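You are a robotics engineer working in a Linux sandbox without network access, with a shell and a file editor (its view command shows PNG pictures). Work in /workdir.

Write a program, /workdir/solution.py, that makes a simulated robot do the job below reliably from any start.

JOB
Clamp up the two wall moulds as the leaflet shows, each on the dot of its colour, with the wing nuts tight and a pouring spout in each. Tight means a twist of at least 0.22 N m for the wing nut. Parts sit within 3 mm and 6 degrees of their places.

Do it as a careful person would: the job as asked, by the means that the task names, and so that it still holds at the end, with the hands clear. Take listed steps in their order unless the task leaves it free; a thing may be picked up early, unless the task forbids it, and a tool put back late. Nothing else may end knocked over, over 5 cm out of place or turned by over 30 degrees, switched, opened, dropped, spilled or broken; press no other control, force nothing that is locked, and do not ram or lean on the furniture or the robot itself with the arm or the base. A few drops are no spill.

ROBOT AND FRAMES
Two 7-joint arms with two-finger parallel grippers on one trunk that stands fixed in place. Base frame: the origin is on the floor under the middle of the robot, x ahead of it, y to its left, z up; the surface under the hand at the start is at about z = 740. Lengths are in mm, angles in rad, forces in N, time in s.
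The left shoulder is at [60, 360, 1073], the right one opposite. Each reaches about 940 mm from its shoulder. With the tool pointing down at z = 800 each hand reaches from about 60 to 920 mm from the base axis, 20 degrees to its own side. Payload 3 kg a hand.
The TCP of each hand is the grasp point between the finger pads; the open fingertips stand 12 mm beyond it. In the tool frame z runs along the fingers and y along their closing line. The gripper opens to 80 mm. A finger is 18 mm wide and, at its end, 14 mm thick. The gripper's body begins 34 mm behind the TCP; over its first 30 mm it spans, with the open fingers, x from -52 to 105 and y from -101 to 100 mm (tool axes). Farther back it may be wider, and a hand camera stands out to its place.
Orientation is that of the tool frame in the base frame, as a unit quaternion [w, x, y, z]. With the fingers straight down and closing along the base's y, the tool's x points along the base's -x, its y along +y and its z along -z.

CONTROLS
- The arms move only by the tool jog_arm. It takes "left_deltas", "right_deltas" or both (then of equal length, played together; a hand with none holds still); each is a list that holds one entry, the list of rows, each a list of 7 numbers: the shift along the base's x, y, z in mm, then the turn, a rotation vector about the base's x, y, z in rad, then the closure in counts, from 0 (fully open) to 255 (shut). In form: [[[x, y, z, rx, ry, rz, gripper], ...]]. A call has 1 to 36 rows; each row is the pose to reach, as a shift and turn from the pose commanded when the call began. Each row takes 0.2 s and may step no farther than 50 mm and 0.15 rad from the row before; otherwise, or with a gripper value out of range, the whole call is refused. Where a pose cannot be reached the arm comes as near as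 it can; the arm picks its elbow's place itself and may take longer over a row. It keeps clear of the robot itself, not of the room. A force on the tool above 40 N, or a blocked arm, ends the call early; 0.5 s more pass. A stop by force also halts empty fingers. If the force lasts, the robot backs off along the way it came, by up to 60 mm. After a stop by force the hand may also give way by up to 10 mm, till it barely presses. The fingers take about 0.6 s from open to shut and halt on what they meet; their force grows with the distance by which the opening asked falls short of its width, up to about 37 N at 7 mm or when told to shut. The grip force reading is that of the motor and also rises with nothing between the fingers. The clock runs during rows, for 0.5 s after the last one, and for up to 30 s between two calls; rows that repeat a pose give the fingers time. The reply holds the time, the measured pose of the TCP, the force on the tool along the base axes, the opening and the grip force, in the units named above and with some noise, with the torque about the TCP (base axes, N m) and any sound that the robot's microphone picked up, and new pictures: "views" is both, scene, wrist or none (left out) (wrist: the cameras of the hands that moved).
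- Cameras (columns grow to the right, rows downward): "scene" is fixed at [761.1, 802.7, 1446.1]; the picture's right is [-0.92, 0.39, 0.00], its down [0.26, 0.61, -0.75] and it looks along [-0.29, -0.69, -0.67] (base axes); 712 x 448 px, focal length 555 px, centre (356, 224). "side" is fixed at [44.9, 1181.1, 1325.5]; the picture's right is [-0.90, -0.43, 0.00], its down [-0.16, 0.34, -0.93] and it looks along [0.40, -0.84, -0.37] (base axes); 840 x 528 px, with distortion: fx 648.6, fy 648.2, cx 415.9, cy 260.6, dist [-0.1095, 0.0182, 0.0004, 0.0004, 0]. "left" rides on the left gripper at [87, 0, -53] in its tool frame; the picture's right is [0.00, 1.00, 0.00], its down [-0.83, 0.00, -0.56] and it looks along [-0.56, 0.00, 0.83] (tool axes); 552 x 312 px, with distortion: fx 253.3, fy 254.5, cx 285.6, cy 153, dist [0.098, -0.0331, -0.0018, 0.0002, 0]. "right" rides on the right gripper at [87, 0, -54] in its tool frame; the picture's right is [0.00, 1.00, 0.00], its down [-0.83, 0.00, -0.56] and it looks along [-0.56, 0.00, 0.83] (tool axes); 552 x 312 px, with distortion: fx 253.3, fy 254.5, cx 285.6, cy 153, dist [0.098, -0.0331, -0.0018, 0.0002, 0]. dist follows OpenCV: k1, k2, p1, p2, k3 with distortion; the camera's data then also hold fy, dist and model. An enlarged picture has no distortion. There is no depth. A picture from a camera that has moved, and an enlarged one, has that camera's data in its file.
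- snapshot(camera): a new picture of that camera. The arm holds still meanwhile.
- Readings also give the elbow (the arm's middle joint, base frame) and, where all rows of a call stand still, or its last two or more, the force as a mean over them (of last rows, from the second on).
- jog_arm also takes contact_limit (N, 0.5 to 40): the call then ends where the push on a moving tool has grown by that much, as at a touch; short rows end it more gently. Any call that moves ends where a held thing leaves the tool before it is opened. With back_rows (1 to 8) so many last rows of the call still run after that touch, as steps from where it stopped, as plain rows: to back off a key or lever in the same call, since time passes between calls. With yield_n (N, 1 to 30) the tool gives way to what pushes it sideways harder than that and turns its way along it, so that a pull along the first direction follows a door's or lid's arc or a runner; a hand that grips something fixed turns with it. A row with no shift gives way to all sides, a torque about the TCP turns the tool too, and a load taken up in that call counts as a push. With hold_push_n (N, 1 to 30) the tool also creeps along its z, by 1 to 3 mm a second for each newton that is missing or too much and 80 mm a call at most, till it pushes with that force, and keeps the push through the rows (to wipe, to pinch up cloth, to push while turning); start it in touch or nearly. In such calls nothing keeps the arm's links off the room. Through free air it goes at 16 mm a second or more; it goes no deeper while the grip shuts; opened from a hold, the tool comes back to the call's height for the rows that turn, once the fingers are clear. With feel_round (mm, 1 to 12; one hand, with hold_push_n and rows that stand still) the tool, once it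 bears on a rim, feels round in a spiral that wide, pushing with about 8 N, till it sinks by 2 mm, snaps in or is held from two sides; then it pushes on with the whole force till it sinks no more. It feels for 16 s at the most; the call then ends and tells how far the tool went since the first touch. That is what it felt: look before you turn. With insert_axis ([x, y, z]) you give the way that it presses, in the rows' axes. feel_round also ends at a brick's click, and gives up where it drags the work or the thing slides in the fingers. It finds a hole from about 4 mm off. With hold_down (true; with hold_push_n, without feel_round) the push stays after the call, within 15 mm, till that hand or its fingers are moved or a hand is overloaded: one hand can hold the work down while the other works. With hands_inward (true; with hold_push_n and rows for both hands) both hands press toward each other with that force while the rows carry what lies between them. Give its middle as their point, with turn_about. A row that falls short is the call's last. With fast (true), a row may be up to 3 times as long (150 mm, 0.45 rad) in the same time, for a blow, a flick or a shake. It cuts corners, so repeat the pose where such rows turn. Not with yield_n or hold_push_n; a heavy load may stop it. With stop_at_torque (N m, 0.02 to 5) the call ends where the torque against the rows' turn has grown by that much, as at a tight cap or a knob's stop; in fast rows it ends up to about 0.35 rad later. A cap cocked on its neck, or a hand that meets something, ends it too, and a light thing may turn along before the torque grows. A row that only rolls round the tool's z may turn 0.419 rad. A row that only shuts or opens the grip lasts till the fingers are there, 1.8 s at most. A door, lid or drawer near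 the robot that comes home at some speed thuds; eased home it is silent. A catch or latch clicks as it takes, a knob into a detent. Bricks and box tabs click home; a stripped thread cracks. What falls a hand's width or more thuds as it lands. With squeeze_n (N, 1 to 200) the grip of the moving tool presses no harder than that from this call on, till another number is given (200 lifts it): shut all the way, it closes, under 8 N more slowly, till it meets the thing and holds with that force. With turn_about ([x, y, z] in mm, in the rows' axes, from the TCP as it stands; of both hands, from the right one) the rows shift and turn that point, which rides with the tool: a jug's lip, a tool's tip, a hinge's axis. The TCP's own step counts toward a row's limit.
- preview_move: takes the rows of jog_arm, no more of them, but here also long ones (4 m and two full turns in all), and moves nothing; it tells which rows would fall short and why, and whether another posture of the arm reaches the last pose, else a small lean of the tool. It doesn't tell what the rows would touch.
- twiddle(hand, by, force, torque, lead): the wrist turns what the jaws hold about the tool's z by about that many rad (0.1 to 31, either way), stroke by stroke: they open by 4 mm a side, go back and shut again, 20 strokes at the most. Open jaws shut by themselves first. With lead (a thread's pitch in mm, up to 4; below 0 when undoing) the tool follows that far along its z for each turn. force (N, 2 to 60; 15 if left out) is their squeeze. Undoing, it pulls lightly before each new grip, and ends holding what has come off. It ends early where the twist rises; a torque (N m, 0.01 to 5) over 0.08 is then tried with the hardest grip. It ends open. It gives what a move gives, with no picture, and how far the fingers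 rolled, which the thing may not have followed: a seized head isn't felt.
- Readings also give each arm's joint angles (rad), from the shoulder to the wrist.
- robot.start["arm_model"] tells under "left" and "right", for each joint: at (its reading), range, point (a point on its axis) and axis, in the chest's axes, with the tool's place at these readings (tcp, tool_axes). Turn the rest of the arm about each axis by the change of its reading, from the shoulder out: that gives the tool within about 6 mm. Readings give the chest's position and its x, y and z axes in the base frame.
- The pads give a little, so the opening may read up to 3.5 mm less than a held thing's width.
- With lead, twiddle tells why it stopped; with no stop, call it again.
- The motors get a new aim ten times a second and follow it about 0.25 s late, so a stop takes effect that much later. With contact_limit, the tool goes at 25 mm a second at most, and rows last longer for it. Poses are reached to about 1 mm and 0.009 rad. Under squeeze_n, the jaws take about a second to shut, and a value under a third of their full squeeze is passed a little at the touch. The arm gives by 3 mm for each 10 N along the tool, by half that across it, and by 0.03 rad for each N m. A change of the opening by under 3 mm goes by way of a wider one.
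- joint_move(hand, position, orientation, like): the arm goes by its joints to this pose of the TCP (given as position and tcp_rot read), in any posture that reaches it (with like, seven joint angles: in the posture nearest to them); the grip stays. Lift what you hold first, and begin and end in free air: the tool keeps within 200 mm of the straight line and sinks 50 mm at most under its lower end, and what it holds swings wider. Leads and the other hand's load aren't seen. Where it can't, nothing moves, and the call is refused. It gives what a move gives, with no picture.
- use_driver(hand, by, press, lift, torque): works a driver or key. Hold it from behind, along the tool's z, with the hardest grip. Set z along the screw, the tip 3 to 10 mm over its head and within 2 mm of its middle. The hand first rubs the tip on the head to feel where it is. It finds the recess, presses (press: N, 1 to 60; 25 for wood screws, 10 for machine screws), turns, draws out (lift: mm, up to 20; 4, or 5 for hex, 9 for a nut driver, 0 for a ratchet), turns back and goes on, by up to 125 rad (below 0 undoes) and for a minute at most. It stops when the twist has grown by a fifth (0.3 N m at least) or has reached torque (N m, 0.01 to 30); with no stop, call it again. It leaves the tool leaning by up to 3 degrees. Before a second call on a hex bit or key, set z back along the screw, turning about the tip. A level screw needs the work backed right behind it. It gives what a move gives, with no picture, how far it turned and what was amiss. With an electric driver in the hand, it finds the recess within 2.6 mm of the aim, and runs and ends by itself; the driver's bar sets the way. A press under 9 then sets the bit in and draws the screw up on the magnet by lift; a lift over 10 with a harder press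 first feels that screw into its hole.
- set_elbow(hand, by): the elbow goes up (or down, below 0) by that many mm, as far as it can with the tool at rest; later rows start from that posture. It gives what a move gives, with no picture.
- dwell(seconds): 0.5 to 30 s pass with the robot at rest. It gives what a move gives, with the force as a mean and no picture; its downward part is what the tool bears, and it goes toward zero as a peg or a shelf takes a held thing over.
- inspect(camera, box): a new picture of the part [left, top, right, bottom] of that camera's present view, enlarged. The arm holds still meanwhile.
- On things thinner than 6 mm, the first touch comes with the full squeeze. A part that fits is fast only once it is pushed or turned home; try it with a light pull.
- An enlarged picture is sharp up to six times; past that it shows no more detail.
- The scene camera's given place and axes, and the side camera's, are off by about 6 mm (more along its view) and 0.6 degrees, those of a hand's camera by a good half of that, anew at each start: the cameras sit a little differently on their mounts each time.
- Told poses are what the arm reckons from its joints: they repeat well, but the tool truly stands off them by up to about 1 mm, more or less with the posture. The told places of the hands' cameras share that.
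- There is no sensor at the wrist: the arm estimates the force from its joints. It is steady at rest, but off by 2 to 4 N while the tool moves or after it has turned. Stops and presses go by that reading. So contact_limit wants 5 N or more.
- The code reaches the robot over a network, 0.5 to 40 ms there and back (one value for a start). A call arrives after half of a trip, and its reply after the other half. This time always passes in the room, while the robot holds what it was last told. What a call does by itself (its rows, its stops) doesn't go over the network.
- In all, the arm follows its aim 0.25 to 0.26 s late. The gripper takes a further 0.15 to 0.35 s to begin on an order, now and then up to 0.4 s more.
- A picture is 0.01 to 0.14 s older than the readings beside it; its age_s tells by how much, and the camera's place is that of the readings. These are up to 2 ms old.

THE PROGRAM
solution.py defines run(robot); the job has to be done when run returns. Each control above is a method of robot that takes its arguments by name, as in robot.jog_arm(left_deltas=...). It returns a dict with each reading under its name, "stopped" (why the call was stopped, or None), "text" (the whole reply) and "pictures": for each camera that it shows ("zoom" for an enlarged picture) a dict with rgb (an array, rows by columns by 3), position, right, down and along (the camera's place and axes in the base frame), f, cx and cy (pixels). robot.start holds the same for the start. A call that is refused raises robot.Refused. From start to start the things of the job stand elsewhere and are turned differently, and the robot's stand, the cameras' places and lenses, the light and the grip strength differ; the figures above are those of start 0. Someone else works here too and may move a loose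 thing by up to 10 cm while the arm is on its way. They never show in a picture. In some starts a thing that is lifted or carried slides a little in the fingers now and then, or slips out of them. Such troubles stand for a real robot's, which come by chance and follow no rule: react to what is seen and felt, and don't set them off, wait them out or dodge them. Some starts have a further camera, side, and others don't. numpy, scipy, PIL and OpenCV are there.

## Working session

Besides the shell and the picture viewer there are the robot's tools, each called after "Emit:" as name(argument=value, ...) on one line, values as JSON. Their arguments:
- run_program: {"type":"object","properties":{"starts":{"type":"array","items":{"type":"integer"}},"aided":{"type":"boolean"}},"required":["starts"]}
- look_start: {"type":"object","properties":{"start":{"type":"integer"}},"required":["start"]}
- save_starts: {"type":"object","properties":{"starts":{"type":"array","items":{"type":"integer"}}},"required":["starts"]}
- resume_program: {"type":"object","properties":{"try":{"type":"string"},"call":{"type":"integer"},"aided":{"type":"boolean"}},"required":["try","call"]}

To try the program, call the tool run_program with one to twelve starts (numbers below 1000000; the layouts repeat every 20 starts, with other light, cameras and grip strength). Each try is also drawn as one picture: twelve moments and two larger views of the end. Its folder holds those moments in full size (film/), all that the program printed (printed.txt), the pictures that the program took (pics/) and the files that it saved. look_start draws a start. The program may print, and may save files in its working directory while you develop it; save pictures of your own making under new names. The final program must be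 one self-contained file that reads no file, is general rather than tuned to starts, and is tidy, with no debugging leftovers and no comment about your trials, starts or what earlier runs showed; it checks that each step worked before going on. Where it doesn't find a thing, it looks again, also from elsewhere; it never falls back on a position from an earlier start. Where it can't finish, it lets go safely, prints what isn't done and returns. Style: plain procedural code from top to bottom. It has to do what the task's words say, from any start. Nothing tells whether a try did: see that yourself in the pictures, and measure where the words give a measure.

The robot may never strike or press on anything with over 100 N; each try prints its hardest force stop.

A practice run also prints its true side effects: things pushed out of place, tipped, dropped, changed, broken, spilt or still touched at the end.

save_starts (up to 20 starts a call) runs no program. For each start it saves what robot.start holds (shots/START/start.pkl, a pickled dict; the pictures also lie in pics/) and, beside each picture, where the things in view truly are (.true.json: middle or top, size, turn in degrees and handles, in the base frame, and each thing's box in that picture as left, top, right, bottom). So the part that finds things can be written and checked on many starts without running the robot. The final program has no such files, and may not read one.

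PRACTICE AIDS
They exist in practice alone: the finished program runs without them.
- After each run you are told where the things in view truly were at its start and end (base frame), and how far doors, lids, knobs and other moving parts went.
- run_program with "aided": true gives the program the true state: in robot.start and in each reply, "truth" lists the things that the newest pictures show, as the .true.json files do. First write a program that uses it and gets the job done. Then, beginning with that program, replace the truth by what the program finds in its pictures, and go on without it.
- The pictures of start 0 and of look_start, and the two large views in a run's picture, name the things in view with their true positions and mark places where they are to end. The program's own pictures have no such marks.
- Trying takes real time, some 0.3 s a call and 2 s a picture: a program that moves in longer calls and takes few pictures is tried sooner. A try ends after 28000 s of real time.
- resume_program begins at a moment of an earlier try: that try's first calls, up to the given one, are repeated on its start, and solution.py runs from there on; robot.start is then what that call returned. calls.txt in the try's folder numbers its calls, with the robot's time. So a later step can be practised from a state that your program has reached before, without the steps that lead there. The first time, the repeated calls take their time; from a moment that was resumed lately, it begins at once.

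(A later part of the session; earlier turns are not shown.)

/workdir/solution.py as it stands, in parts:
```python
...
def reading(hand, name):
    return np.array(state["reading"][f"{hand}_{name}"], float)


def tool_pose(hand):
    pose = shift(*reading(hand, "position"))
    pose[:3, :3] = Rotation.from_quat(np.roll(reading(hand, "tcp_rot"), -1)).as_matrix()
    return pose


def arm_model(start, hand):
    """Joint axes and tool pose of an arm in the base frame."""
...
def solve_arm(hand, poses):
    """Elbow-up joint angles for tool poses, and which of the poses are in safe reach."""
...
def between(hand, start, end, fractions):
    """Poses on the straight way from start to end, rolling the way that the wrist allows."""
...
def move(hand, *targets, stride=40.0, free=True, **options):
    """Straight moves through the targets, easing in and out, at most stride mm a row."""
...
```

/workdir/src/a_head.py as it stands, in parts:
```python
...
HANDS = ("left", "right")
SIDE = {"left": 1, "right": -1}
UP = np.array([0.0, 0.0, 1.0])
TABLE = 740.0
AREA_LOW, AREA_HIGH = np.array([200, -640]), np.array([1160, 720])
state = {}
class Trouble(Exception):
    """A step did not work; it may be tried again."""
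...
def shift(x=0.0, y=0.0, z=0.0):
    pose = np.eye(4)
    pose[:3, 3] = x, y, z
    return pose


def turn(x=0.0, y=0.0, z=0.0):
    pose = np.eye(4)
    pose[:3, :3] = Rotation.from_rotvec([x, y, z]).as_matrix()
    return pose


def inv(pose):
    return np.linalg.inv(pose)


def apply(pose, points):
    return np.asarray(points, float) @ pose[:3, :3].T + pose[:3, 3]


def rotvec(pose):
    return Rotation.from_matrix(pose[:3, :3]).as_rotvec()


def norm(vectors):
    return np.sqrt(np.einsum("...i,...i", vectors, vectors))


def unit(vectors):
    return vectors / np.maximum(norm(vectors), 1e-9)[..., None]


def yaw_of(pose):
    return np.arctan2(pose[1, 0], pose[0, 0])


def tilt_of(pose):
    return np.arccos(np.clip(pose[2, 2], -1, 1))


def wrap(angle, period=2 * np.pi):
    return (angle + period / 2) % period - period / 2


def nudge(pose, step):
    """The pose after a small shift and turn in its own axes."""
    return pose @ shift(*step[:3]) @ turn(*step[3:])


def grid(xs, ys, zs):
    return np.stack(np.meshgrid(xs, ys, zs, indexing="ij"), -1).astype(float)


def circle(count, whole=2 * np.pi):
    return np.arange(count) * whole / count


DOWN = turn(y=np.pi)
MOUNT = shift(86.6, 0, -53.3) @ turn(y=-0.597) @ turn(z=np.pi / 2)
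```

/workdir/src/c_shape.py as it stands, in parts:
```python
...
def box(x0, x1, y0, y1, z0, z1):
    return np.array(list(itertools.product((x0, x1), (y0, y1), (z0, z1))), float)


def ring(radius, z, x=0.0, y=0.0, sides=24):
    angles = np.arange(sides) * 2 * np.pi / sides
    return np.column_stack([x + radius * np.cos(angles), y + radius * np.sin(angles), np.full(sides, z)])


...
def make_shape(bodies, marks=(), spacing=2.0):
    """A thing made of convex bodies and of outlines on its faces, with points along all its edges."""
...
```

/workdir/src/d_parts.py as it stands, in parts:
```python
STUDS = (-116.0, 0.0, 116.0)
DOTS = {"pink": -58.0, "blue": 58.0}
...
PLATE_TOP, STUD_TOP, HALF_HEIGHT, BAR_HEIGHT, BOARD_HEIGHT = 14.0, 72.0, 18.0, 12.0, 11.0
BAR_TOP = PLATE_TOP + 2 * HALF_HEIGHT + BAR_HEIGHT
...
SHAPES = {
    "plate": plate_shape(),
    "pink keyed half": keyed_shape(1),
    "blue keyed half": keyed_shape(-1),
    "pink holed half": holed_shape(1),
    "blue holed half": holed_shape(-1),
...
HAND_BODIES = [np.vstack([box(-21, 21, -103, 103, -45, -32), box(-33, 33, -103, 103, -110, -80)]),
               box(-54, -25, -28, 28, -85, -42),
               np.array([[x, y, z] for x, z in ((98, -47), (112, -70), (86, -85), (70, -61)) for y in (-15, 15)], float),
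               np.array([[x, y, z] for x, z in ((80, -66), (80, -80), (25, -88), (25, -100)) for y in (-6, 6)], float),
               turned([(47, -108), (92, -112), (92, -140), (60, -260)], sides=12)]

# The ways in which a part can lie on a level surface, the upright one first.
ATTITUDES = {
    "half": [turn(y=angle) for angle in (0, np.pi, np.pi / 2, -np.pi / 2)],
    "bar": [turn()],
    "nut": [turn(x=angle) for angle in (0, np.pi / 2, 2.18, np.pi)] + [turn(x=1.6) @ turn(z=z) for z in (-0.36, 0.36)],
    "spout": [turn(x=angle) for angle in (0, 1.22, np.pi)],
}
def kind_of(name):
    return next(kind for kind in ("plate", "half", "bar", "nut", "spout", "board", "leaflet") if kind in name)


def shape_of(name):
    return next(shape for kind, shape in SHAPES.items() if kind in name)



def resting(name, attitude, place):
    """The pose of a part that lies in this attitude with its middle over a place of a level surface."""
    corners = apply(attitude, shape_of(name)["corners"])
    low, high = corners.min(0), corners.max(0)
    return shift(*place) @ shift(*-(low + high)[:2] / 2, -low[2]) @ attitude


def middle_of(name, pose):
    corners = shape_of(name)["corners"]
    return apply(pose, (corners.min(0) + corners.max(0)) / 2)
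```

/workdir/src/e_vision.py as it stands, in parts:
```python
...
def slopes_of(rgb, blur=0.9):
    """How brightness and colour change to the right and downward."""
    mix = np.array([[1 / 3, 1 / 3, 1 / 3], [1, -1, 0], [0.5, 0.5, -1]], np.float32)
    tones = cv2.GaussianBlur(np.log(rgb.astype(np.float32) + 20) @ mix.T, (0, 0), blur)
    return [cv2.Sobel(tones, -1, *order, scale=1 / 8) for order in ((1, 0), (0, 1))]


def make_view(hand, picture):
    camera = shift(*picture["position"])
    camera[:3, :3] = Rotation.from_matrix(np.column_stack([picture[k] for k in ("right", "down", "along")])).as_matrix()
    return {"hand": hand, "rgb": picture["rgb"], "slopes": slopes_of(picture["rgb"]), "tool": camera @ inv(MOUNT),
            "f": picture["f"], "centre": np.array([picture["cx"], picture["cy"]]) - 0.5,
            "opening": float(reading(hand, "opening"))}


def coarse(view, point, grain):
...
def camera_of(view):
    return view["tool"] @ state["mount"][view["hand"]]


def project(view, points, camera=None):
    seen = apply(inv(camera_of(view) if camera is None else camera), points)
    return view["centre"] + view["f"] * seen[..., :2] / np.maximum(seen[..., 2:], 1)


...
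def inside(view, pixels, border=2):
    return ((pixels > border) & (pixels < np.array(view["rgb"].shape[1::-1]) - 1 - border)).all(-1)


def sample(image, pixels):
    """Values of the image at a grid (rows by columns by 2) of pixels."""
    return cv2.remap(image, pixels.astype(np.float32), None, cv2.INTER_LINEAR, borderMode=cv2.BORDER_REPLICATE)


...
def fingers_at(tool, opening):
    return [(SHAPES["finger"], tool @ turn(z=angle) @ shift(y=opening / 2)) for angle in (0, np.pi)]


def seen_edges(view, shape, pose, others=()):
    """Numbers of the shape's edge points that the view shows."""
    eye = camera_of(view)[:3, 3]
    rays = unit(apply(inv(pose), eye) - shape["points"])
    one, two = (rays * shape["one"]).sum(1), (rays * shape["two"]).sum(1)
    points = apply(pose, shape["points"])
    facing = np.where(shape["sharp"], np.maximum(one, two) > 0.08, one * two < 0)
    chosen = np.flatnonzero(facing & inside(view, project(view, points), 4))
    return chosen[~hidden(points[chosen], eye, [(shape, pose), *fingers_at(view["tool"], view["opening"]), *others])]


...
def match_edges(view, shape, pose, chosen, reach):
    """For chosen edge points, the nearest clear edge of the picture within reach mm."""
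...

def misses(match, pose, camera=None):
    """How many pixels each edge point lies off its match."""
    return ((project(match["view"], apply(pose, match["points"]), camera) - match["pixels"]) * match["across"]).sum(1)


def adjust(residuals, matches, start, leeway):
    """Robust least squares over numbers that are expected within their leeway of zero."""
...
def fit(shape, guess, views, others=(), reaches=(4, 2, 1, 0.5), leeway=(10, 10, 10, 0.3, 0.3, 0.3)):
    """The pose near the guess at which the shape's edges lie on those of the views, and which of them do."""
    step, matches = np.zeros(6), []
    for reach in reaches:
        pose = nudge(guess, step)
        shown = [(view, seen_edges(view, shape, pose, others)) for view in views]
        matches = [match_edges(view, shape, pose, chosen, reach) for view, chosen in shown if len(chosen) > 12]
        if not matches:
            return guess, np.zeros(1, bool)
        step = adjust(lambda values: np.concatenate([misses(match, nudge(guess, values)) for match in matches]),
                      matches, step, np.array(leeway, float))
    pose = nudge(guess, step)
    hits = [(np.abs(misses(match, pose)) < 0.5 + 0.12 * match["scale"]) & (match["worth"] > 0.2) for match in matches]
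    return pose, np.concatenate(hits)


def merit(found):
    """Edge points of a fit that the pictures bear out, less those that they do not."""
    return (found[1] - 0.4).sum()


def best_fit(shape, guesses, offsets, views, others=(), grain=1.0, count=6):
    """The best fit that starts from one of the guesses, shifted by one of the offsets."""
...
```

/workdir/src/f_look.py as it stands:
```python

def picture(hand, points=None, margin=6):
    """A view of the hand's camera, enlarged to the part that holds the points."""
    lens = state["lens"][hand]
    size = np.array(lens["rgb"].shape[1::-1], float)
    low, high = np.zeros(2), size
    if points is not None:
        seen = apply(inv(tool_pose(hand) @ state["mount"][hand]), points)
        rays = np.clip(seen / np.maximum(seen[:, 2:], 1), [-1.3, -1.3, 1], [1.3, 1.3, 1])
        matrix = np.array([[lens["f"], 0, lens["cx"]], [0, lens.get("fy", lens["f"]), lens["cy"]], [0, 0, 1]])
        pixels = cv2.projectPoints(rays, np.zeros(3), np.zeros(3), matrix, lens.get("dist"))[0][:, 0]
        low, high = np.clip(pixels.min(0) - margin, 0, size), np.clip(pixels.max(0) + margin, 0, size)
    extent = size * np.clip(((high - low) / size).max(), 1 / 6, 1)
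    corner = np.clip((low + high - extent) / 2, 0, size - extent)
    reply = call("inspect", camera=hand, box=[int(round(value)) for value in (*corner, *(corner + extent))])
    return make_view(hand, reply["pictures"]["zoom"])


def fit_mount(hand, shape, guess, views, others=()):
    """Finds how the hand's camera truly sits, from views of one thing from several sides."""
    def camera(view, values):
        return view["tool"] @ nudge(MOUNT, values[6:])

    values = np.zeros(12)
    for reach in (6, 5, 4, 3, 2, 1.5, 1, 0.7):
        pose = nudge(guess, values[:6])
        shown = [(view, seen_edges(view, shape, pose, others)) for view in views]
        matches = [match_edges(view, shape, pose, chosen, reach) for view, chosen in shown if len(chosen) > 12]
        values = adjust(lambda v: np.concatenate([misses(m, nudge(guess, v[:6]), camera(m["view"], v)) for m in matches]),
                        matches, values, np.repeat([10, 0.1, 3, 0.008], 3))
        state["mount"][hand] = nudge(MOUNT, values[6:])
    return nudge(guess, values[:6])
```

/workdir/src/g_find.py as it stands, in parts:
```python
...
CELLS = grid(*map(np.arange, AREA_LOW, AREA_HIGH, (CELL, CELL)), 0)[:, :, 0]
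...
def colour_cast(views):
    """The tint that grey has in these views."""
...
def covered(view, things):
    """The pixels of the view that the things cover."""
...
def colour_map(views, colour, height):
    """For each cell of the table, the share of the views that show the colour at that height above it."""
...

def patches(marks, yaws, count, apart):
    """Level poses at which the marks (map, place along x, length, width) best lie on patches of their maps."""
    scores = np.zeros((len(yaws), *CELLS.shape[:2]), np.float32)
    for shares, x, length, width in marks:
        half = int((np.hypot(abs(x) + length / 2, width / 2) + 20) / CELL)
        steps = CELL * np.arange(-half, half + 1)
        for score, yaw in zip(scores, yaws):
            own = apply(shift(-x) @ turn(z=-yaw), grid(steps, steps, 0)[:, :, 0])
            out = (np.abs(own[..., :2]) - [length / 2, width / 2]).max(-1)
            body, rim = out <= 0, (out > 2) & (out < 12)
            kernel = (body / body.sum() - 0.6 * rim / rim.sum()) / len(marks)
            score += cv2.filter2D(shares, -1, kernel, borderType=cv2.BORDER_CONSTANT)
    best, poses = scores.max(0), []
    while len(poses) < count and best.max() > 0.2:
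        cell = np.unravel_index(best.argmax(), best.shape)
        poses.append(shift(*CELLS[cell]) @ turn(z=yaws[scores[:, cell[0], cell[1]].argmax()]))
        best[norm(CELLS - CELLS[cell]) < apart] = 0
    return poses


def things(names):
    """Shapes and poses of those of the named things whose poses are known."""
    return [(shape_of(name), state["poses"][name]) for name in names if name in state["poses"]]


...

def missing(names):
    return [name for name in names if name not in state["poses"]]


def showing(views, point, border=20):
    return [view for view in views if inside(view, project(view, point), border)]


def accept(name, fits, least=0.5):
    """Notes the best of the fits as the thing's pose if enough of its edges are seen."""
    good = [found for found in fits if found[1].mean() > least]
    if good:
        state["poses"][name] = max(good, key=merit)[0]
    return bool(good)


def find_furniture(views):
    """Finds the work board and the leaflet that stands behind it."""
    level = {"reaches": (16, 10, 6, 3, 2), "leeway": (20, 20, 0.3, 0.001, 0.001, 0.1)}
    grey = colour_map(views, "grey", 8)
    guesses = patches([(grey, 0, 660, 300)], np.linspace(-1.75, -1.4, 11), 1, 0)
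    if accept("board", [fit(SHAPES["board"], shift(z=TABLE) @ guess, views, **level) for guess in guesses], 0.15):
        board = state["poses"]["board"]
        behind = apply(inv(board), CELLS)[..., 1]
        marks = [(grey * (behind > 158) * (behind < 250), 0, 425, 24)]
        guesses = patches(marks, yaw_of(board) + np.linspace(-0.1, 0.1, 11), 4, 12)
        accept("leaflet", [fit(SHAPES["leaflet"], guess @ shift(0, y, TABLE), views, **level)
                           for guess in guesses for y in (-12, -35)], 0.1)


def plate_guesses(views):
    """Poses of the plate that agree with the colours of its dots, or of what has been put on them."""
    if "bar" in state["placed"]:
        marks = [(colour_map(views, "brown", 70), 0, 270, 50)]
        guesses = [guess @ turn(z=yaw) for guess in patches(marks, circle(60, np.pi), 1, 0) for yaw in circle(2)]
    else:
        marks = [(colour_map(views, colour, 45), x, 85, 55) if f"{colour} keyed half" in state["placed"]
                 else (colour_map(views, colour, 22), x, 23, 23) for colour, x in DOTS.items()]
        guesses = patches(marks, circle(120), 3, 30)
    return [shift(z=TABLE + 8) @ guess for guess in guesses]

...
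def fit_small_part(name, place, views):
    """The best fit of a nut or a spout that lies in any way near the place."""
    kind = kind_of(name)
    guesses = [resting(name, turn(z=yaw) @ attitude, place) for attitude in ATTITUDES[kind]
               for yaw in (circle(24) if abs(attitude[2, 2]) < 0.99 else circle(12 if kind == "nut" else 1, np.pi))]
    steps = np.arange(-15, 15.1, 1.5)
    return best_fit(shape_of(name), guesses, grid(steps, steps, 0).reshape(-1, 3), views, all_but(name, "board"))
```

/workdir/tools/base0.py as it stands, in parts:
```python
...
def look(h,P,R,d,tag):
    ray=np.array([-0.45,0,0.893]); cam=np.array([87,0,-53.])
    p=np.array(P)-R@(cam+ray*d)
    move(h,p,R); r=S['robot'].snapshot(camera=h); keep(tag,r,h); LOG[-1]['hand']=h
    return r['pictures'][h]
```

```bash
cd /workdir && python - <<'E'
s=open('src/e_vision.py').read()
s=s.replace("np.log(rgb.astype(np.float32) + 20) @ mix.T","rgb.astype(np.float32) @ mix.T / 130")
open('src/e_vision.py','w').write(s)
s=open('src/a_head.py').read()
s=s.replace('''def rotvec(pose):''','''def apply_all(poses, points):
    return points @ poses[:, :3, :3].transpose(0, 2, 1) + poses[:, None, :3, 3]


def rotvec(pose):''')
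open('src/a_head.py','w').write(s)
s=open('src/c_shape.py').read()
s=s.replace("angles = np.arange(sides) * 2 * np.pi / sides","angles = circle(sides)")
s+='''

def joined(pieces):
    """One shape from pairs of shape and pose."""
    whole = {"sharp": np.concatenate([shape["sharp"] for shape, _ in pieces])}
    for key in ("points", "corners"):
        whole[key] = np.vstack([apply(pose, shape[key]) for shape, pose in pieces])
    for key in ("ways", "one", "two"):
        whole[key] = np.vstack([shape[key] @ pose[:3, :3].T for shape, pose in pieces])
    whole["solids"] = [{"planes": solid["planes"] @ inv(pose), "corners": apply(pose, solid["corners"]),
                        "middle": apply(pose, solid["middle"]), "radius": solid["radius"]}
                       for shape, pose in pieces for solid in shape["solids"]]
    return whole


def skin(bodies, spacing):
    """Points all over the surfaces of convex bodies."""
    points = list(bodies)
    for corners in bodies:
        for face in corners[ConvexHull(corners).simplices]:
            count = int(2 * norm(face - np.roll(face, 1, 0)).max() / spacing) + 1
            shares = [(a, b, count - a - b) for a in range(count + 1) for b in range(count + 1 - a)]
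            points.append(np.array(shares) @ face / count)
    points = np.vstack(points)
    return points[np.unique((points / spacing).round(), axis=0, return_index=True)[1]]


def skin_of(shape, spacing):
    return skin([solid["corners"] for solid in shape["solids"]], spacing)
'''
open('src/c_shape.py','w').write(s)
s=open('src/d_parts.py').read()
s=s.replace('''# The ways in which''','''BODY_SKIN = np.vstack([skin(HAND_BODIES[:-1], 12), skin(HAND_BODIES[-1:], 30)])
FINGER_SKIN = skin_of(SHAPES["finger"], 4)

# The steps of the leaflet: each part with its place on the plate. The middle nut holds the bar level for the others.
PLACES = {
    **{f"{colour} keyed half": shift(x, 0, PLATE_TOP) for colour, x in DOTS.items()},
    **{f"{colour} holed half": shift(x, 0, PLATE_TOP + HALF_HEIGHT) for colour, x in DOTS.items()},
    "bar": shift(z=BAR_TOP - BAR_HEIGHT),
    **{f"nut {k + 1}": shift(x, 0, STUD_TOP - 4) for k, x in enumerate(sorted(STUDS, key=abs))},
    **{f"spout {k + 1}": shift(x, 0, BAR_TOP - 18) for k, x in enumerate(DOTS.values())},
}
# The ways in which''')
open('src/d_parts.py','w').write(s)
E
git init -q . 2>/dev/null; mv src/h_room.py src/f_room.py; mv src/f_look.py src/g_look.py; mv src/g_find.py src/h_find.py
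cat > src/f_room.py <<'E'


# ---------------------------------------------------------------- room to move

MARGIN_COSTS = {1: 3.0, 2: 1.0, 4: 0.3, 6: 0.0}
BODY_MARGIN = 10
CRUISE = TABLE + 95
PARK = {hand: shift(400, 450 * SIDE[hand], 1020) @ DOWN for hand in HANDS}


def things(names):
    """Shapes and poses of those of the named things whose poses are known."""
    return [(shape_of(name), state["poses"][name]) for name in names if name in state["poses"]]


def all_but(*names):
    return things(name for name in state["poses"] if name not in names)


def height_map(standing):
    """The height of the table and of the things that stand on it, for each square mm."""
    heights = np.full(AREA_HIGH - AREA_LOW, TABLE, np.float32)
    for shape, pose in standing:
        for solid in shape["solids"]:
            corners = apply(pose, solid["corners"])[:, :2]
            low, high = np.clip([np.floor(corners.min(0)), np.ceil(corners.max(0))], AREA_LOW, AREA_HIGH).astype(int)
            planes = solid["planes"] @ inv(pose)
            rising = planes[:, 2] >= 0
            cuts = -(grid(*map(np.arange, low, high), 0)[:, :, 0] @ planes[:, :3].T + planes[:, 3])
            cuts /= planes[:, 2] + np.where(rising, 1e-9, -1e-9)
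            top, bottom = cuts[..., rising].min(-1), cuts[..., ~rising].max(-1)
            window = heights[tuple(map(slice, low - AREA_LOW, high - AREA_LOW))]
            window[...] = np.where(top > bottom, np.maximum(window, top), window)
    return heights


def widened(heights, margin):
    steps = np.arange(-margin, margin + 1)
    return cv2.dilate(heights, (np.hypot(steps, steps[:, None]) < margin + 0.5).astype(np.uint8))


def height_at(heights, points):
    cells = np.clip((points[..., :2] - AREA_LOW + 0.5).astype(int), 0, AREA_HIGH - AREA_LOW - 1)
    return heights[cells[..., 0], cells[..., 1]]


def headroom(heights, points):
    """How far the lowest of the points is above what lies under it."""
    return (points[..., 2] - height_at(heights, points)).min(-1)


def on_table(points, border=0.0):
    """Which points are over the part of the table round the board where the work is done."""
    own = apply(inv(state["poses"]["board"]), points)
    return (np.abs(own[..., :2]) < [580 - border, 400 - border]).all(-1)


def obstacles(*but):
    """Height maps of all but the named things, widened by each of the margins."""
    heights = height_map(all_but(*but))
    return {margin: widened(heights, margin) for margin in (0, *MARGIN_COSTS, BODY_MARGIN)}


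def finger_skins(gaps):
    one = FINGER_SKIN + np.reshape(gaps, (-1, 1, 1)) * [0, 0.5, 0]
    return np.concatenate([one, one * [1, -1, 1]], 1)


def rate(tools, widths, maps):
    """What it costs each hand to stand at tool poses round things so wide (inf: no way), and the openings to use."""
    cramped, gaps = np.full(len(tools), np.inf), widths + 2.0
    clear = np.flatnonzero((tools[:, 2, 2] < -0.35) & (np.abs(tools[:, 2, 1]) < 0.5))
    body = apply_all(tools[clear], BODY_SKIN)
    clear = clear[(headroom(maps[BODY_MARGIN], body) > 3) & on_table(body[:, ::7]).all(1)]
    for margin, cost in MARGIN_COSTS.items():
        clear = clear[headroom(maps[margin], apply_all(tools[clear], finger_skins(widths[clear] + 2 * margin))) > 0.4]
        cramped[clear], gaps[clear] = cost, widths[clear] + 2 * margin
    costs, clear = np.full((2, len(tools)), np.inf), np.flatnonzero(np.isfinite(cramped))
    for cost, hand in zip(costs, HANDS if len(clear) else ()):
        joints, reached = solve_arm(hand, np.vstack([tools[clear], shift(z=90) @ tools[clear]]))
        across = -SIDE[hand] * apply_all(tools[clear], BODY_SKIN[::7])[..., 1]
        able = reached.reshape(2, -1).all(0) & (across.max(1) < 320)
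        strain = 2 * np.maximum(0, 1.1 - joints[:len(clear), 3]) + (across.mean(1) + 600) / 2000
        cost[clear[able]] = (cramped[clear] + strain + np.arccos(-tools[clear, 2, 2].clip(-1, 1)))[able]
    return costs, gaps


def load_of(hand, tool):
    """Shape and pose of what the hand holds, if anything, with the tool at this pose."""
    return [(shape_of(name), tool @ seat) for holder, (name, seat, _) in state["held"].items() if holder == hand]


def cruise_room(hand, tools):
    """How far the hand and its load are above the height that is safe for free moves, at each tool pose."""
    load = [apply(pose, skin_of(shape, 12)) for shape, pose in load_of(hand, np.eye(4))]
    points = np.vstack([BODY_SKIN, *finger_skins([0, 40, 80])[:, ::3], *load])
    heights = np.maximum(cv2.dilate(height_map(all_but()), np.ones((27, 27))) + 10, CRUISE)
    return headroom(heights, apply_all(np.array(tools), points))


def travel(hand, target):
    """Takes the hand to the target over the top of all that stands on the table, with the other hand parked."""
    other = HANDS[hand == "left"]
    if target is not PARK[hand] and norm((state["aim"][other] - PARK[other])[:3, 3]) > 20:
        travel(other, PARK[other])
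    start = state["aim"][hand]
    way = np.array(between(hand, start, target, np.linspace(0, 1, 40)))
    level = (way[:, 2, 3] - cruise_room(hand, way)).max()
    corners = [shift(z=level - pose[2, 3]) @ pose for pose in (start, target) if pose[2, 3] < level - 1]
    if move(hand, *corners, target)["stopped"] or norm((tool_pose(hand) - target)[:3, 3]) > 5:
        raise Trouble(f"the {hand} hand was stopped on its way ({state['reading']['stopped']})")
E
python - <<'E'
s=open('/workdir/src/g_look.py').read()
s=s.replace('''

def picture(''','''

# ---------------------------------------------------------------- looking

def picture(''',1)
a=s.index('def fit_mount')
s=s[:a]+'''def look(hand, point, distance, half, yaw=0.0, lean=0.0, side=0.0):
    """A view of what lies within half (x, y, z) of the point, from as near to the asked direction as the arm gets."""
    eye = turn(z=yaw) @ turn(x=side) @ turn(y=0.5 - lean) @ DOWN @ shift(*-MOUNT[:3, 3])
    eye = eye @ shift(*distance * np.array([np.sin(0.5), 0, -np.cos(0.5)]))
    hinge = unit(np.cross(UP, state["arms"][hand]["points"][0] - point))
    tools = np.array([shift(*point) @ turn(*hinge * tip) @ eye for tip in np.arange(0, 1.0, 0.08)])
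    joints, reached = solve_arm(hand, tools)
    usable = np.flatnonzero(reached & (joints[:, 3] > 0.9) & (cruise_room(hand, tools) > 0))
    if not len(usable):
        return []
    travel(hand, tools[usable[0]])
    return [picture(hand, point + box(-1, 1, -1, 1, -1, 1) * half)]


def looker(point):
    """The free hand that is best placed to look at the point."""
    def effort(hand):
        parked = norm((state["aim"][hand] - PARK[hand])[:3, 3]) < 20
        return 1000 * (hand in state["held"]) + 120 * parked - SIDE[hand] * point[1]
    return min(HANDS, key=effort)


def calibrate(hand):
    """Finds how the hand's camera truly sits on it, from views of the plate from all sides."""
    shape, guess, side = SHAPES["plate"], state["poses"]["plate"], SIDE[hand]
    near = np.sign(guess[1, 0]) * side
    views = []
    for x, distance, yaw, lean, aside in ((60, 200, 1.4, 0.4, 0), (90, 190, 0, 0.5, -0.3), (0, 320, 0, 0.3, 0),
                                          (30, 190, 0, 0.3, 0.3), (50, 200, -1.6, 0.4, 0), (40, 300, -2.9, 0, 0),
                                          (70, 200, -2.9, 0.2, 0)):
        views += look(hand, apply(guess, [near * x, 0, 25]), distance, (70, 70, 20), side * yaw, lean, side * aside)
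    if len(views) < 5:
        raise Trouble(f"the {hand} hand could not look at the plate from enough sides")

    def residuals(values):
        return np.concatenate([misses(match, nudge(guess, values[:6]), match["view"]["tool"] @ nudge(MOUNT, values[6:]))
                               for match in matches])

    steps = np.zeros(12)
    for reach in (7, 6, 5, 4, 3, 2, 1.5, 1, 0.7):
        matches = match_views(shape, nudge(guess, steps[:6]), views, (), reach)
        steps = adjust(residuals, matches, steps, np.repeat([10, 0.1, 3, 0.008], 3))
        state["mount"][hand] = nudge(MOUNT, steps[6:])
    state["poses"]["plate"] = nudge(guess, steps[:6])
    state["calibrated"].add(hand)


def assembly():
    return joined([(SHAPES["plate"], np.eye(4)), *((shape_of(name), pose) for name, pose in state["placed"].items())])


def accept(name, fits, least):
    """Notes the best of the fits as the thing's pose if a large enough share of its edges is seen."""
    good = [found for found in fits if found[1].mean() > least]
    if good:
        state["poses"][name] = max(good, key=merit)[0]
    if good and name == "plate":
        state["poses"].update({part: state["poses"]["plate"] @ pose for part, pose in state["placed"].items()})
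    return bool(good)


def sight_plate(hand, tool, place, half):
    """Measures the plate round a place on it from two sides, with the hand turned as it will be at the tool pose."""
    whole, plate = assembly(), state["poses"]["plate"]
    wanted = np.abs(whole["points"][:, 0] - place[0, 3]) < half
    steps = np.arange(-135, 136, 45)
    tools = np.array([shift(*offset) @ tool for offset in grid(steps, steps, 0).reshape(-1, 3)])
    tools[:, 2, 3] += np.maximum(70, -cruise_room(hand, tools))
    tools = tools[solve_arm(hand, tools)[1]]
    lens, scores, views = state["lens"][hand], [], []
    for pose in tools:
        view = {**lens, "hand": hand, "tool": pose, "centre": np.array([lens["cx"], lens["cy"]]),
                "opening": float(reading(hand, "opening"))}
        scores.append(wanted[seen_edges(view, whole, plate, load_of(hand, pose))].sum()
                      / norm(camera_of(view)[:3, 3] - (plate @ place)[:3, 3]))
    first = tools[np.argmax(scores)]
    second = tools[np.argmax(scores * (norm(tools[:, :3, 3] - first[:3, 3]) > 85))]
    for pose in sorted((first, second), key=lambda pose: norm((pose - state["aim"][hand])[:3, 3])):
        travel(hand, pose)
        views.append(picture(hand, apply(plate, whole["points"][wanted])))
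    return accept("plate", [fit(whole, plate, views, reaches=(4, 2, 1, 0.5))], 0.3)
'''
open('/workdir/src/g_look.py','w').write(s)

s=open('/workdir/src/e_vision.py').read()
s=s.replace('''        pose = nudge(guess, step)
        shown = [(view, seen_edges(view, shape, pose, others)) for view in views]
        matches = [match_edges(view, shape, pose, chosen, reach) for view, chosen in shown if len(chosen) > 12]
''','''        matches = match_views(shape, nudge(guess, step), views, others, reach)
''')
s=s.replace('''def misses(''','''def match_views(shape, pose, views, others, reach):
    shown = [(view, seen_edges(view, shape, pose, others)) for view in views]
    return [match_edges(view, shape, pose, chosen, reach) for view, chosen in shown if len(chosen) > 12]


def misses(''')
s=s.replace('''[(shape, pose), *fingers_at(view["tool"], view["opening"]), *others])]''','''[(shape, pose), *view["near"], *others])]''')
s=s.replace('''def make_view(hand, picture):
''','''def make_view(hand, picture):
    """A picture with its camera and with the fingers that stand near it."""
''')
s=s.replace('''            "opening": float(reading(hand, "opening"))}''','''            "near": fingers_at(camera @ inv(MOUNT), reading(hand, "opening"))}''')
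open('/workdir/src/e_vision.py','w').write(s)
s=open('/workdir/src/g_look.py').read()
s=s.replace('''                "opening": float(reading(hand, "opening"))}
        scores.append(wanted[seen_edges(view, whole, plate, load_of(hand, pose))].sum()
                      / norm(camera_of(view)[:3, 3] - (plate @ place)[:3, 3]))''','''                "near": fingers_at(pose, reading(hand, "opening")) + load_of(hand, pose)}
        scores.append(wanted[seen_edges(view, whole, plate)].sum() / norm((camera_of(view) - plate @ place)[:3, 3]))''')
s=s.replace('''        views.append(picture(hand, apply(plate, whole["points"][wanted])))
''','''        views.append(picture(hand, apply(plate, whole["points"][wanted])))
        views[-1]["near"] += load_of(hand, views[-1]["tool"])
''')
s=s.replace("def picture(hand, points=None, margin=6):","def picture(hand, points, margin=6):")
a=s.index("    low, high = np.zeros(2), size"); b=s.index("    extent = size")
body=s[a:b].split("\n")[2:]
s=s[:a]+"\n".join(l[4:] for l in body)+s[b:]
open('/workdir/src/g_look.py','w').write(s)

s=open('/workdir/src/h_find.py').read()
a=s.index('def things(names)'); 
s=s[:a]+'''def missing(names):
    return [name for name in names if name not in state["poses"] and name not in dict.fromkeys(
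        held[0] for held in state["held"].values())]


def showing(views, point, border=20):
    return [view for view in views if inside(view, project(view, point), border)]


def find_furniture(views):
    """Finds the work board, which lies across in front of the robot, and the leaflet that stands behind it."""
    level = {"reaches": (16, 10, 6, 3, 2), "leeway": (20, 20, 0.001, 1e-5, 1e-5, 0.1)}
    state["poses"].pop("leaflet", None)
    grey = colour_map(views, "grey", 8)
    guesses = patches([(grey, 0, 660, 300)], np.linspace(-0.6, 0.6, 31) - np.pi / 2, 1, 0)
    if accept("board", [fit(SHAPES["board"], shift(z=TABLE) @ guess, views, **level) for guess in guesses], 0.08):
        board = state["poses"]["board"]
        behind = apply(inv(board), CELLS)[..., 1]
        marks = [(grey * (behind > 158) * (behind < 250), 0, 425, 24)]
        guesses = patches(marks, yaw_of(board) + np.linspace(-0.1, 0.1, 11), 4, 12)
        accept("leaflet", [fit(SHAPES["leaflet"], guess @ shift(0, y, TABLE), views, **level)
                           for guess in guesses for y in (-12, -35)], 0.08)


def find_plate(views):
    """Finds the plate by the colours of its dots, or of what has been put on them."""
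    if "bar" in state["placed"]:
        marks = [(colour_map(views, "brown", 70), 0, 270, 50)]
        guesses = [guess @ turn(z=yaw) for guess in patches(marks, circle(60, np.pi), 1, 0) for yaw in circle(2)]
        guesses = [guess for guess in guesses if guess[:3, 0] @ state["poses"]["bar"][:3, 0] * state["placed"]["bar"][0, 0] > 0]
    else:
        marks = [(colour_map(views, colour, 45), x, 85, 55) if f"{colour} keyed half" in state["placed"]
                 else (colour_map(views, colour, 22), x, 23, 23) for colour, x in DOTS.items()]
        guesses = patches(marks, circle(90), 2, 30)
    whole = assembly()
    return accept("plate", [fit(whole, shift(z=TABLE + height) @ guess, views, reaches=(10, 7, 5, 3, 2, 1))
                            for guess in guesses for height in (3, BOARD_HEIGHT)], 0.12)


def find_flat_parts(names, colour, views):
    """Finds the mould halves of one colour, or the bar, as plain blocks; their marks then tell which is which."""
    length, width, height = (270, 50, BAR_HEIGHT) if names == ["bar"] else (85, 55, HALF_HEIGHT)
    block = make_shape([box(-1, 1, -1, 1, -1, 1) * [length, width, height] / 2])
    for patch in patches([(colour_map(views, colour, 25), 0, length, width)], circle(45, np.pi), 3, 45):
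        if not missing(names) or any(norm(patch[:2, 3] - pose[:2, 3]) < 15 for _, pose in things(names)):
            continue
        under = apply(patch, grid(np.linspace(-0.4, 0.4, 25) * length, np.linspace(-0.4, 0.4, 5) * width, 0))
        guess = shift(z=height_at(height_map(all_but()), under).mean() + 3 + height / 2) @ patch
        middle, others = guess[:3, 3], all_but("board")
        half = np.ptp(apply(guess, block["corners"]), axis=0) / 2 + 8
        near = look(looker(middle), middle, 200 + length / 2, half, lean=0.4) + showing(views, middle, 0)
        pose, _ = max((fit(block, guess @ turn(*lean), near, others, (10, 7, 5, 3, 2, 1))
                       for lean in ((0, 0), (0.2, 0), (-0.2, 0), (0, 15 / length), (0, -15 / length))), key=merit)
        fits = [(name, fit(shape_of(name), pose @ turn(z=yaw) @ attitude @ shift(z=-height / 2), near, others, (3, 2, 1)))
                for name in missing(names) for attitude in ATTITUDES[kind_of(name)][:2] for yaw in circle(2)]
        name, found = max(fits, key=lambda entry: merit(entry[1]))
        accept(name, [found], 0.35)


def odd_spots(views, count):
    """Places where the views show crossing edges that no known thing accounts for, the plainest first."""
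    known = all_but()
    votes, voters = np.zeros((2, *CELLS.shape[:2]), np.float32)
    ground = height_at(cv2.erode(height_map(known), np.ones((13, 13))), CELLS)
    for view in views:
        weight = 1 - 0.7 * covered(view, all_but("board")).astype(np.float32)
        marks = [apply(pose, shape["points"][seen_edges(view, shape, pose)]) for shape, pose in known]
        for pixel in project(view, np.vstack(marks)).round().astype(int).tolist():
            cv2.circle(weight, pixel, 5, 0, -1)
        weight[cv2.dilate(covered(view, things(["leaflet"]) + view["near"]), np.ones((15, 15))) > 0] = 0
        right, down = slopes_of(view["rgb"], 1.3)
        xx, xy, yy = (cv2.GaussianBlur((a * b).sum(2) * weight, (0, 0), 8)
                      for a, b in ((right, right), (right, down), (down, down)))
        crossing = np.sqrt(np.maximum((xx + yy) / 2 - np.hypot((xx - yy) / 2, xy), 0))
        pixels = project(view, CELLS + (ground[..., None] + 10) * UP)
        votes += inside(view, pixels, 12) * sample(crossing, pixels)
        voters += inside(view, pixels, 12)
    return [CELLS[cell] for cell in peaks(votes / np.maximum(voters, 1) * on_table(CELLS, 50), 0.008, count, 24)]


def fit_small_part(name, spot, views):
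    """The best fit of a nut or a spot that lies in any way near the spot."""
    kind = kind_of(name)
    steps = np.arange(-15, 15.1, 1.5)
    offsets = grid(steps, steps, 0).reshape(-1, 3)
    around = height_at(height_map(all_but(name)), spot + offsets)
    grounds = {round(height) for height in np.percentile(around, (15, 65), method="nearest")}
    attitudes = [turn(z=yaw) @ attitude for attitude in ATTITUDES[kind] for yaw in
                 (circle(24) if abs(attitude[2, 2]) < 0.99 else circle(12 if kind == "nut" else 1, np.pi))]
    return max((best_fit(shape_of(name), [resting(name, attitude, (*spot[:2], ground)) for attitude in attitudes],
                         offsets, views, all_but(name)) for ground in grounds), key=merit)


def find_small_parts(names, spots, views):
    for spot in spots:
        if missing(names) and all(norm(middle_of(names[0], pose)[:2] - spot[:2]) > 18 for _, pose in things(names)):
            middle = spot + (TABLE + 25) * UP
            near = look(looker(middle), middle, 220, (35, 35, 25), lean=0.35) + showing(views, middle)
            name = missing(names)[0]
            accept(name, [fit_small_part(name, spot, near)] if near else [], 0.42)


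def survey(offset=0.0):
    """Looks over the whole table, makes sure of the things that are known and finds those that are not."""
    stations = [np.array([x + offset, y, TABLE + 10]) for k, y in enumerate((-290 - abs(offset), 15, 320 + abs(offset)))
                for x in (470, 650, 830)[::(-1) ** k]]
    views = [view for point in stations for view in look(looker(point), point, 410, (130, 230, 0))]
    if len(state["calibrated"]) < 2:
        state["cast"] = {hand: colour_cast([view for view in views if view["hand"] == hand]) for hand in HANDS}
        find_furniture(views)
        if missing(["board", "leaflet"]) or not find_plate(views):
            raise Trouble("the board, the leaflet or the plate is not to be seen")
        for hand in HANDS:
            calibrate(hand)
        find_furniture(views)
    elif not find_plate(views):
        raise Trouble("the plate is not to be seen")
    for name in [name for name in PLACES if name in state["poses"] and name not in state["placed"]]:
        pose = state["poses"].pop(name)
        accept(name, [fit(shape_of(name), pose, showing(views, pose[:3, 3], 0), all_but(), (2, 1))], 0.45)
    for colour, word in (*zip(DOTS, DOTS), ("brown", "bar")):
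        if missing(named(word)):
            find_flat_parts(named(word), colour, views)
    cups = patches([(colour_map(views, "amber", 36), 0, 27, 27)], [0], 4, 26)
    find_small_parts(named("spout"), [cup[:3, 3] for cup in cups], views)
    find_small_parts(named("nut"), odd_spots(views, 7), views)
'''
s=s.replace('''    best, poses = scores.max(0), []
    while len(poses) < count and best.max() > 0.2:
        cell = np.unravel_index(best.argmax(), best.shape)
        poses.append(shift(*CELLS[cell]) @ turn(z=yaws[scores[:, cell[0], cell[1]].argmax()]))
        best[norm(CELLS - CELLS[cell]) < apart] = 0
    return poses
''','''    best = scores.argmax(0)
    return [shift(*CELLS[cell]) @ turn(z=yaws[best[cell]]) for cell in peaks(scores.max(0), 0.2, count, apart)]
''')
s=s.replace('''def patches(''','''def peaks(scores, least, count, apart):
    """The cells with the highest scores that lie so far apart."""
    cells = []
    while len(cells) < count and scores.max() > least:
        cells.append(np.unravel_index(scores.argmax(), scores.shape))
        scores = np.where(norm(CELLS - CELLS[cells[-1]]) < apart, least, scores)
    return cells


def patches(''').replace("a nut or a spot that","a nut or a spout that")
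open('/workdir/src/h_find.py','w').write(s)
s=open('/workdir/src/d_parts.py').read()
s=s.replace('''def shape_of(''','''def named(word):
    return [name for name in PLACES if word in name]


def shape_of(''')
open('/workdir/src/d_parts.py','w').write(s)
E
cat > src/z_run.py <<'E'


def begin(robot):
    state.update(robot=robot, reading=robot.start, poses={}, placed={}, held={}, calibrated=set())
    state["arms"] = {hand: arm_model(robot.start, hand) for hand in HANDS}
    state["lens"] = {hand: robot.start["pictures"][hand] for hand in HANDS}
    state["aim"] = {hand: tool_pose(hand) for hand in HANDS}
    state["mount"], state["gap"], state["landings"] = (dict.fromkeys(HANDS, value) for value in (MOUNT, 80.0, 1))
E
cat > exp/dev3.py <<'E'

import pickle, time, builtins, sys
np.set_printoptions(precision=2, suppress=True, linewidth=200)
DEV = {"calls": 0, "t0": time.time(), "views": [], "truth": {}, "n": 0}
def show(pose): return f"{pose[:3,3].round(1)} yaw {np.degrees(yaw_of(pose)):.1f} tilt {np.degrees(tilt_of(pose)):.1f}"
def small(E): return f"{E[:3,3]} {np.degrees(rotvec(E)).round(1)}"
def log(*a):
    with open("dev.txt", "a") as f: builtins.print(f"[{DEV['calls']} {state['reading'].get('clock')} {time.time()-DEV['t0']:.0f}]", *a, file=f)
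def print(*a): log("PRINT", *a); builtins.print(*a)
_call = call
def call(name, **k):
    r = _call(name, **k); DEV["calls"] += 1
    if r.get("truth"): DEV["last_truth"] = r["truth"]
    x = [l for l in r["text"].split("\n") if not l.startswith(("left_", "right_", "chest", "left joints allow", "right joints allow", "clock", "stops so far"))]
    if x and name != "inspect": log("   reply:", " | ".join(x)[:110])
    return r
def truth_near(name, pose):
    key = "keyed" if "keyed" in name else "holed" if "holed" in name else kind_of(name); c = middle_of(name, pose)
    C = [t for t in DEV.get("last_truth", []) + state["robot"].start.get("truth", []) * (not state["placed"]) if key in t["name"] and "tilt" in t]
    if not C: return ""
    t = min(C, key=lambda t: norm(c - t["centre"]))
    return f"ERR {(c - t['centre']).round(1)} {wrap(np.degrees(yaw_of(pose)) - t['yaw'], 360 if key in ('keyed', 'plate') else 180):.1f} {np.degrees(tilt_of(pose)) - t['tilt']:.1f}"
_picture = picture
def picture(hand, points, margin=6):
    v = _picture(hand, points, margin); DEV["view"] = v
    DEV["views"].append({"tag": sys._getframe(2).f_code.co_name, "c": np.mean(points, 0), "opening": float(reading(hand, "opening")), "call": DEV["calls"], **{a: v[a] for a in ("hand", "rgb", "tool", "f", "centre")}})
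    return v
def draw(tag, shape, pose):
    v = DEV["view"]; im = v["rgb"].copy()
    for u in project(v, apply(pose, shape["points"][seen_edges(v, shape, pose)])): cv2.circle(im, tuple(np.round(u * 16).astype(int).tolist()), 8, (0, 255, 0), -1, cv2.LINE_AA, 4)
    cv2.imwrite(f"o{DEV['calls']:04d}_{tag.replace(' ', '_')}.jpg", im[..., ::-1])
_accept = accept
def accept(name, fits, least):
    ok = _accept(name, fits, least)
    if fits:
        b = max(fits, key=merit); log("accept" if ok else "REJECT", sys._getframe(1).f_code.co_name, name, show(b[0]), f"q {b[1].mean():.2f}/{len(b[1])}", truth_near(name, b[0]))
        draw(name, assembly() if name == "plate" else shape_of(name), b[0])
    return ok
def dump(): pickle.dump({"log": DEV["views"], "truth": state["robot"].start.get("truth"), "state": {k: v for k, v in state.items() if k not in ("robot", "reading")}}, open("log.pkl", "wb"))
E
cat > exp/e8.py <<'E'

def run(robot):
    begin(robot)
    try: survey()
    finally: dump()
    for h in HANDS: log(h, small(inv(MOUNT) @ state["mount"][h]))
    print(missing(PLACES), round(time.time() - DEV["t0"]))
E
cat src/*.py exp/dev3.py exp/e8.py > solution.py; python -c "import solution"; python - <<'E'
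import pickle
d=pickle.load(open('/workdir/shots/0/start.pkl','rb')); print({k:(v if k!='rgb' else v.shape) for k,v in d['pictures']['left'].items()})
E
```

```text
{'position': array([ 462.8,  312.5, 1141.5]), 'right': array([-1.e-03,  1.e+00, -1.e-04]), 'down': array([0.8265, 0.0009, 0.5629]), 'along': array([ 5.629e-01,  4.000e-04, -8.265e-01]), 'f': 253.3, 'cx': 285.6, 'cy': 153.0, 'fy': 254.5, 'dist': array([ 0.098 , -0.0331, -0.0018,  0.0002,  0.    ]), 'model': 'radial', 'age_s': 0.022, 'rgb': (312, 552, 3)}
```

Emit:
run_program(starts=[3,6,12,19], aided=true)

```text
start 3: the program ran to its end; ended at 161 s after 86 calls; force stops 0; side effects: none; picture: runs/014_start3/film.png
truly, at the start (base frame, mm): clamp plate middle [795.0, 95.0, 787.0], turned -90.0 degrees; keyed mould half middle [673.0, 458.0, 757.0], turned 12.0 degrees; holed mould half middle [827.0, 402.0, 760.0], turned 137.0 degrees; pouring spout middle [728.0, 338.0, 774.0], turned 18.0 degrees; keyed mould half middle [883.0, -176.0, 762.0], turned 153.0 degrees; holed mould half middle [597.0, 49.0, 758.0], turned -120.0 degrees; pouring spout middle [647.0, 250.0, 763.0], turned 173.0 degrees; clamp bar middle [690.0, 95.0, 769.0], turned -90.0 degrees; wing nut middle [709.0, -106.0, 761.0], turned 98.0 degrees; wing nut middle [735.0, -197.0, 761.0], turned 142.0 degrees; wing nut middle [752.0, -270.0, 750.0], turned 0.0 degrees; moulding work board middle [755.0, 95.0, 758.0], turned -90.0 degrees
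truly, at the end (base frame, mm): clamp plate middle [795.0, 95.0, 787.0], turned -90.0 degrees; keyed mould half middle [673.0, 458.0, 757.0], turned 12.0 degrees; holed mould half middle [827.0, 402.0, 760.0], turned 137.0 degrees; pouring spout middle [728.0, 338.0, 774.0], turned 18.0 degrees; keyed mould half middle [883.0, -176.0, 762.0], turned 153.0 degrees; holed mould half middle [597.0, 49.0, 758.0], turned -120.0 degrees; pouring spout middle [647.0, 250.0, 763.0], turned 173.0 degrees; clamp bar middle [690.0, 95.0, 769.0], turned -90.0 degrees; wing nut middle [709.0, -106.0, 761.0], turned 98.0 degrees; wing nut middle [735.0, -197.0, 761.0], turned 142.0 degrees; wing nut middle [752.0, -270.0, 750.0], turned 0.0 degrees; moulding work board middle [755.0, 95.0, 758.0], turned -90.0 degrees; moulding leaflet middle [1024.0, 138.0, 873.0], turned -90.0 degrees
['nut 2', 'nut 3', 'spout 2'] 192

start 6: the program ran to its end; ended at 169 s after 88 calls; force stops 0; side effects: none; picture: runs/014_start6/film.png
truly, at the start (base frame, mm): clamp plate middle [745.0, -5.0, 787.0], turned -90.0 degrees; keyed mould half middle [508.0, 158.0, 751.0], turned 55.0 degrees; holed mould half middle [696.0, 344.0, 756.0], turned 8.0 degrees; pouring spout middle [611.0, 143.0, 774.0], turned -34.0 degrees; keyed mould half middle [722.0, -237.0, 762.0], turned -156.0 degrees; holed mould half middle [529.0, -97.0, 756.0], turned 125.0 degrees; pouring spout middle [807.0, 208.0, 774.0], turned -97.0 degrees; clamp bar middle [538.0, 34.0, 756.0], turned 4.0 degrees; wing nut middle [573.0, -360.0, 747.0], turned -3.0 degrees; wing nut middle [540.0, -265.0, 750.0], turned -89.0 degrees; wing nut middle [838.0, -250.0, 761.0], turned 142.0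 degrees; moulding work board middle [705.0, -5.0, 758.0], turned -90.0 degrees; moulding leaflet middle [968.0, 44.0, 873.0], turned -90.0 degrees
truly, at the end (base frame, mm): clamp plate middle [745.0, -5.0, 787.0], turned -90.0 degrees; keyed mould half middle [508.0, 158.0, 751.0], turned 55.0 degrees; holed mould half middle [696.0, 344.0, 756.0], turned 8.0 degrees; pouring spout middle [611.0, 143.0, 774.0], turned -34.0 degrees; keyed mould half middle [722.0, -237.0, 762.0], turned -156.0 degrees; holed mould half middle [529.0, -97.0, 756.0], turned 125.0 degrees; pouring spout middle [807.0, 208.0, 774.0], turned -97.0 degrees; clamp bar middle [538.0, 34.0, 756.0], turned 4.0 degrees; wing nut middle [573.0, -360.0, 747.0], turned -3.0 degrees; wing nut middle [540.0, -265.0, 750.0], turned -89.0 degrees; wing nut middle [838.0, -250.0, 761.0], turned 142.0 degrees; moulding work board middle [705.0, -5.0, 758.0], turned -90.0 degrees
['pink holed half', 'nut 2', 'nut 3'] 203

start 12: the program ran to its end; ended at 158 s after 88 calls; force stops 0; side effects: none; picture: runs/014_start12/film.png
truly, at the start (base frame, mm): clamp plate middle [796.0, 26.0, 787.0], turned -84.0 degrees; keyed mould half middle [790.0, 335.0, 762.0], turned -90.0 degrees; holed mould half middle [688.0, 312.0, 760.0], turned -170.0 degrees; pouring spout middle [853.0, 370.0, 774.0], turned -54.0 degrees; keyed mould half middle [793.0, -250.0, 760.0], turned -89.0 degrees; holed mould half middle [694.0, -209.0, 760.0], turned -42.0 degrees; pouring spout middle [742.0, 422.0, 774.0], turned -74.0 degrees; clamp bar middle [640.0, 95.0, 769.0], turned -90.0 degrees; wing nut middle [525.0, 59.0, 750.0], turned -93.0 degrees; wing nut middle [509.0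, -137.0, 750.0], turned -37.0 degrees; wing nut middle [560.0, -247.0, 750.0], turned 143.0 degrees; moulding work board middle [705.0, 95.0, 758.0], turned -90.0 degrees
truly, at the end (base frame, mm): clamp plate middle [796.0, 26.0, 787.0], turned -84.0 degrees; keyed mould half middle [790.0, 335.0, 762.0], turned -90.0 degrees; holed mould half middle [688.0, 312.0, 760.0], turned -170.0 degrees; pouring spout middle [853.0, 370.0, 774.0], turned -54.0 degrees; keyed mould half middle [793.0, -250.0, 760.0], turned -89.0 degrees; holed mould half middle [694.0, -209.0, 760.0], turned -42.0 degrees; pouring spout middle [742.0, 422.0, 774.0], turned -74.0 degrees; clamp bar middle [640.0, 95.0, 769.0], turned -90.0 degrees; wing nut middle [525.0, 59.0, 750.0], turned -93.0 degrees; wing nut middle [509.0, -137.0, 750.0], turned -37.0 degrees; wing nut middle [560.0, -247.0, 750.0], turned 143.0 degrees; moulding work board middle [705.0, 95.0, 758.0], turned -90.0 degrees; moulding leaflet middle [977.0, 103.0, 873.0], turned -88.0 degrees
['bar', 'nut 3'] 195

start 19: the program ran to its end; ended at 170 s after 87 calls; force stops 0; side effects: none; picture: runs/014_start19/film.png
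truly, at the start (base frame, mm): clamp plate middle [750.0, 23.0, 787.0], turned 101.0 degrees; keyed mould half middle [646.0, 403.0, 759.0], turned -39.0 degrees; holed mould half middle [502.0, 265.0, 749.0], turned -18.0 degrees; pouring spout middle [506.0, 108.0, 763.0], turned -116.0 degrees; keyed mould half middle [568.0, -234.0, 762.0], turned -28.0 degrees; holed mould half middle [550.0, -92.0, 759.0], turned 13.0 degrees; pouring spout middle [787.0, 348.0, 774.0], turned -161.0 degrees; clamp bar middle [514.0, 28.0, 754.0], turned -4.0 degrees; wing nut middle [564.0, 184.0, 761.0], turned -109.0 degrees; wing nut middle [760.0, -272.0, 761.0], turned 106.0 degrees; wing nut middle [658.0, -190.0, 761.0], turned -89.0 degrees; moulding work board middle [705.0, 45.0, 758.0], turned -90.0 degrees
truly, at the end (base frame, mm): clamp plate middle [750.0, 23.0, 787.0], turned 101.0 degrees; keyed mould half middle [646.0, 403.0, 759.0], turned -39.0 degrees; holed mould half middle [502.0, 265.0, 749.0], turned -18.0 degrees; pouring spout middle [506.0, 108.0, 763.0], turned -116.0 degrees; keyed mould half middle [568.0, -234.0, 762.0], turned -28.0 degrees; holed mould half middle [550.0, -92.0, 759.0], turned 13.0 degrees; pouring spout middle [787.0, 348.0, 774.0], turned -161.0 degrees; clamp bar middle [514.0, 28.0, 754.0], turned -4.0 degrees; wing nut middle [564.0, 184.0, 761.0], turned -109.0 degrees; wing nut middle [760.0, -272.0, 761.0], turned 106.0 degrees; wing nut middle [658.0, -190.0, 761.0], turned -89.0 degrees; yellow plug middle [440.0, 658.0, 746.0], turned -91.0 degrees; blue plug middle [440.0, 692.0, 746.0], turned -91.0 degrees; moulding leaflet middle [970.0, 49.0, 873.0], turned -90.0 degrees; moulding work board middle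 [705.0, 45.0, 758.0], turned -90.0 degrees; red lead middle [671.0, 674.0, 742.0]
['nut 3', 'spout 2'] 201
```

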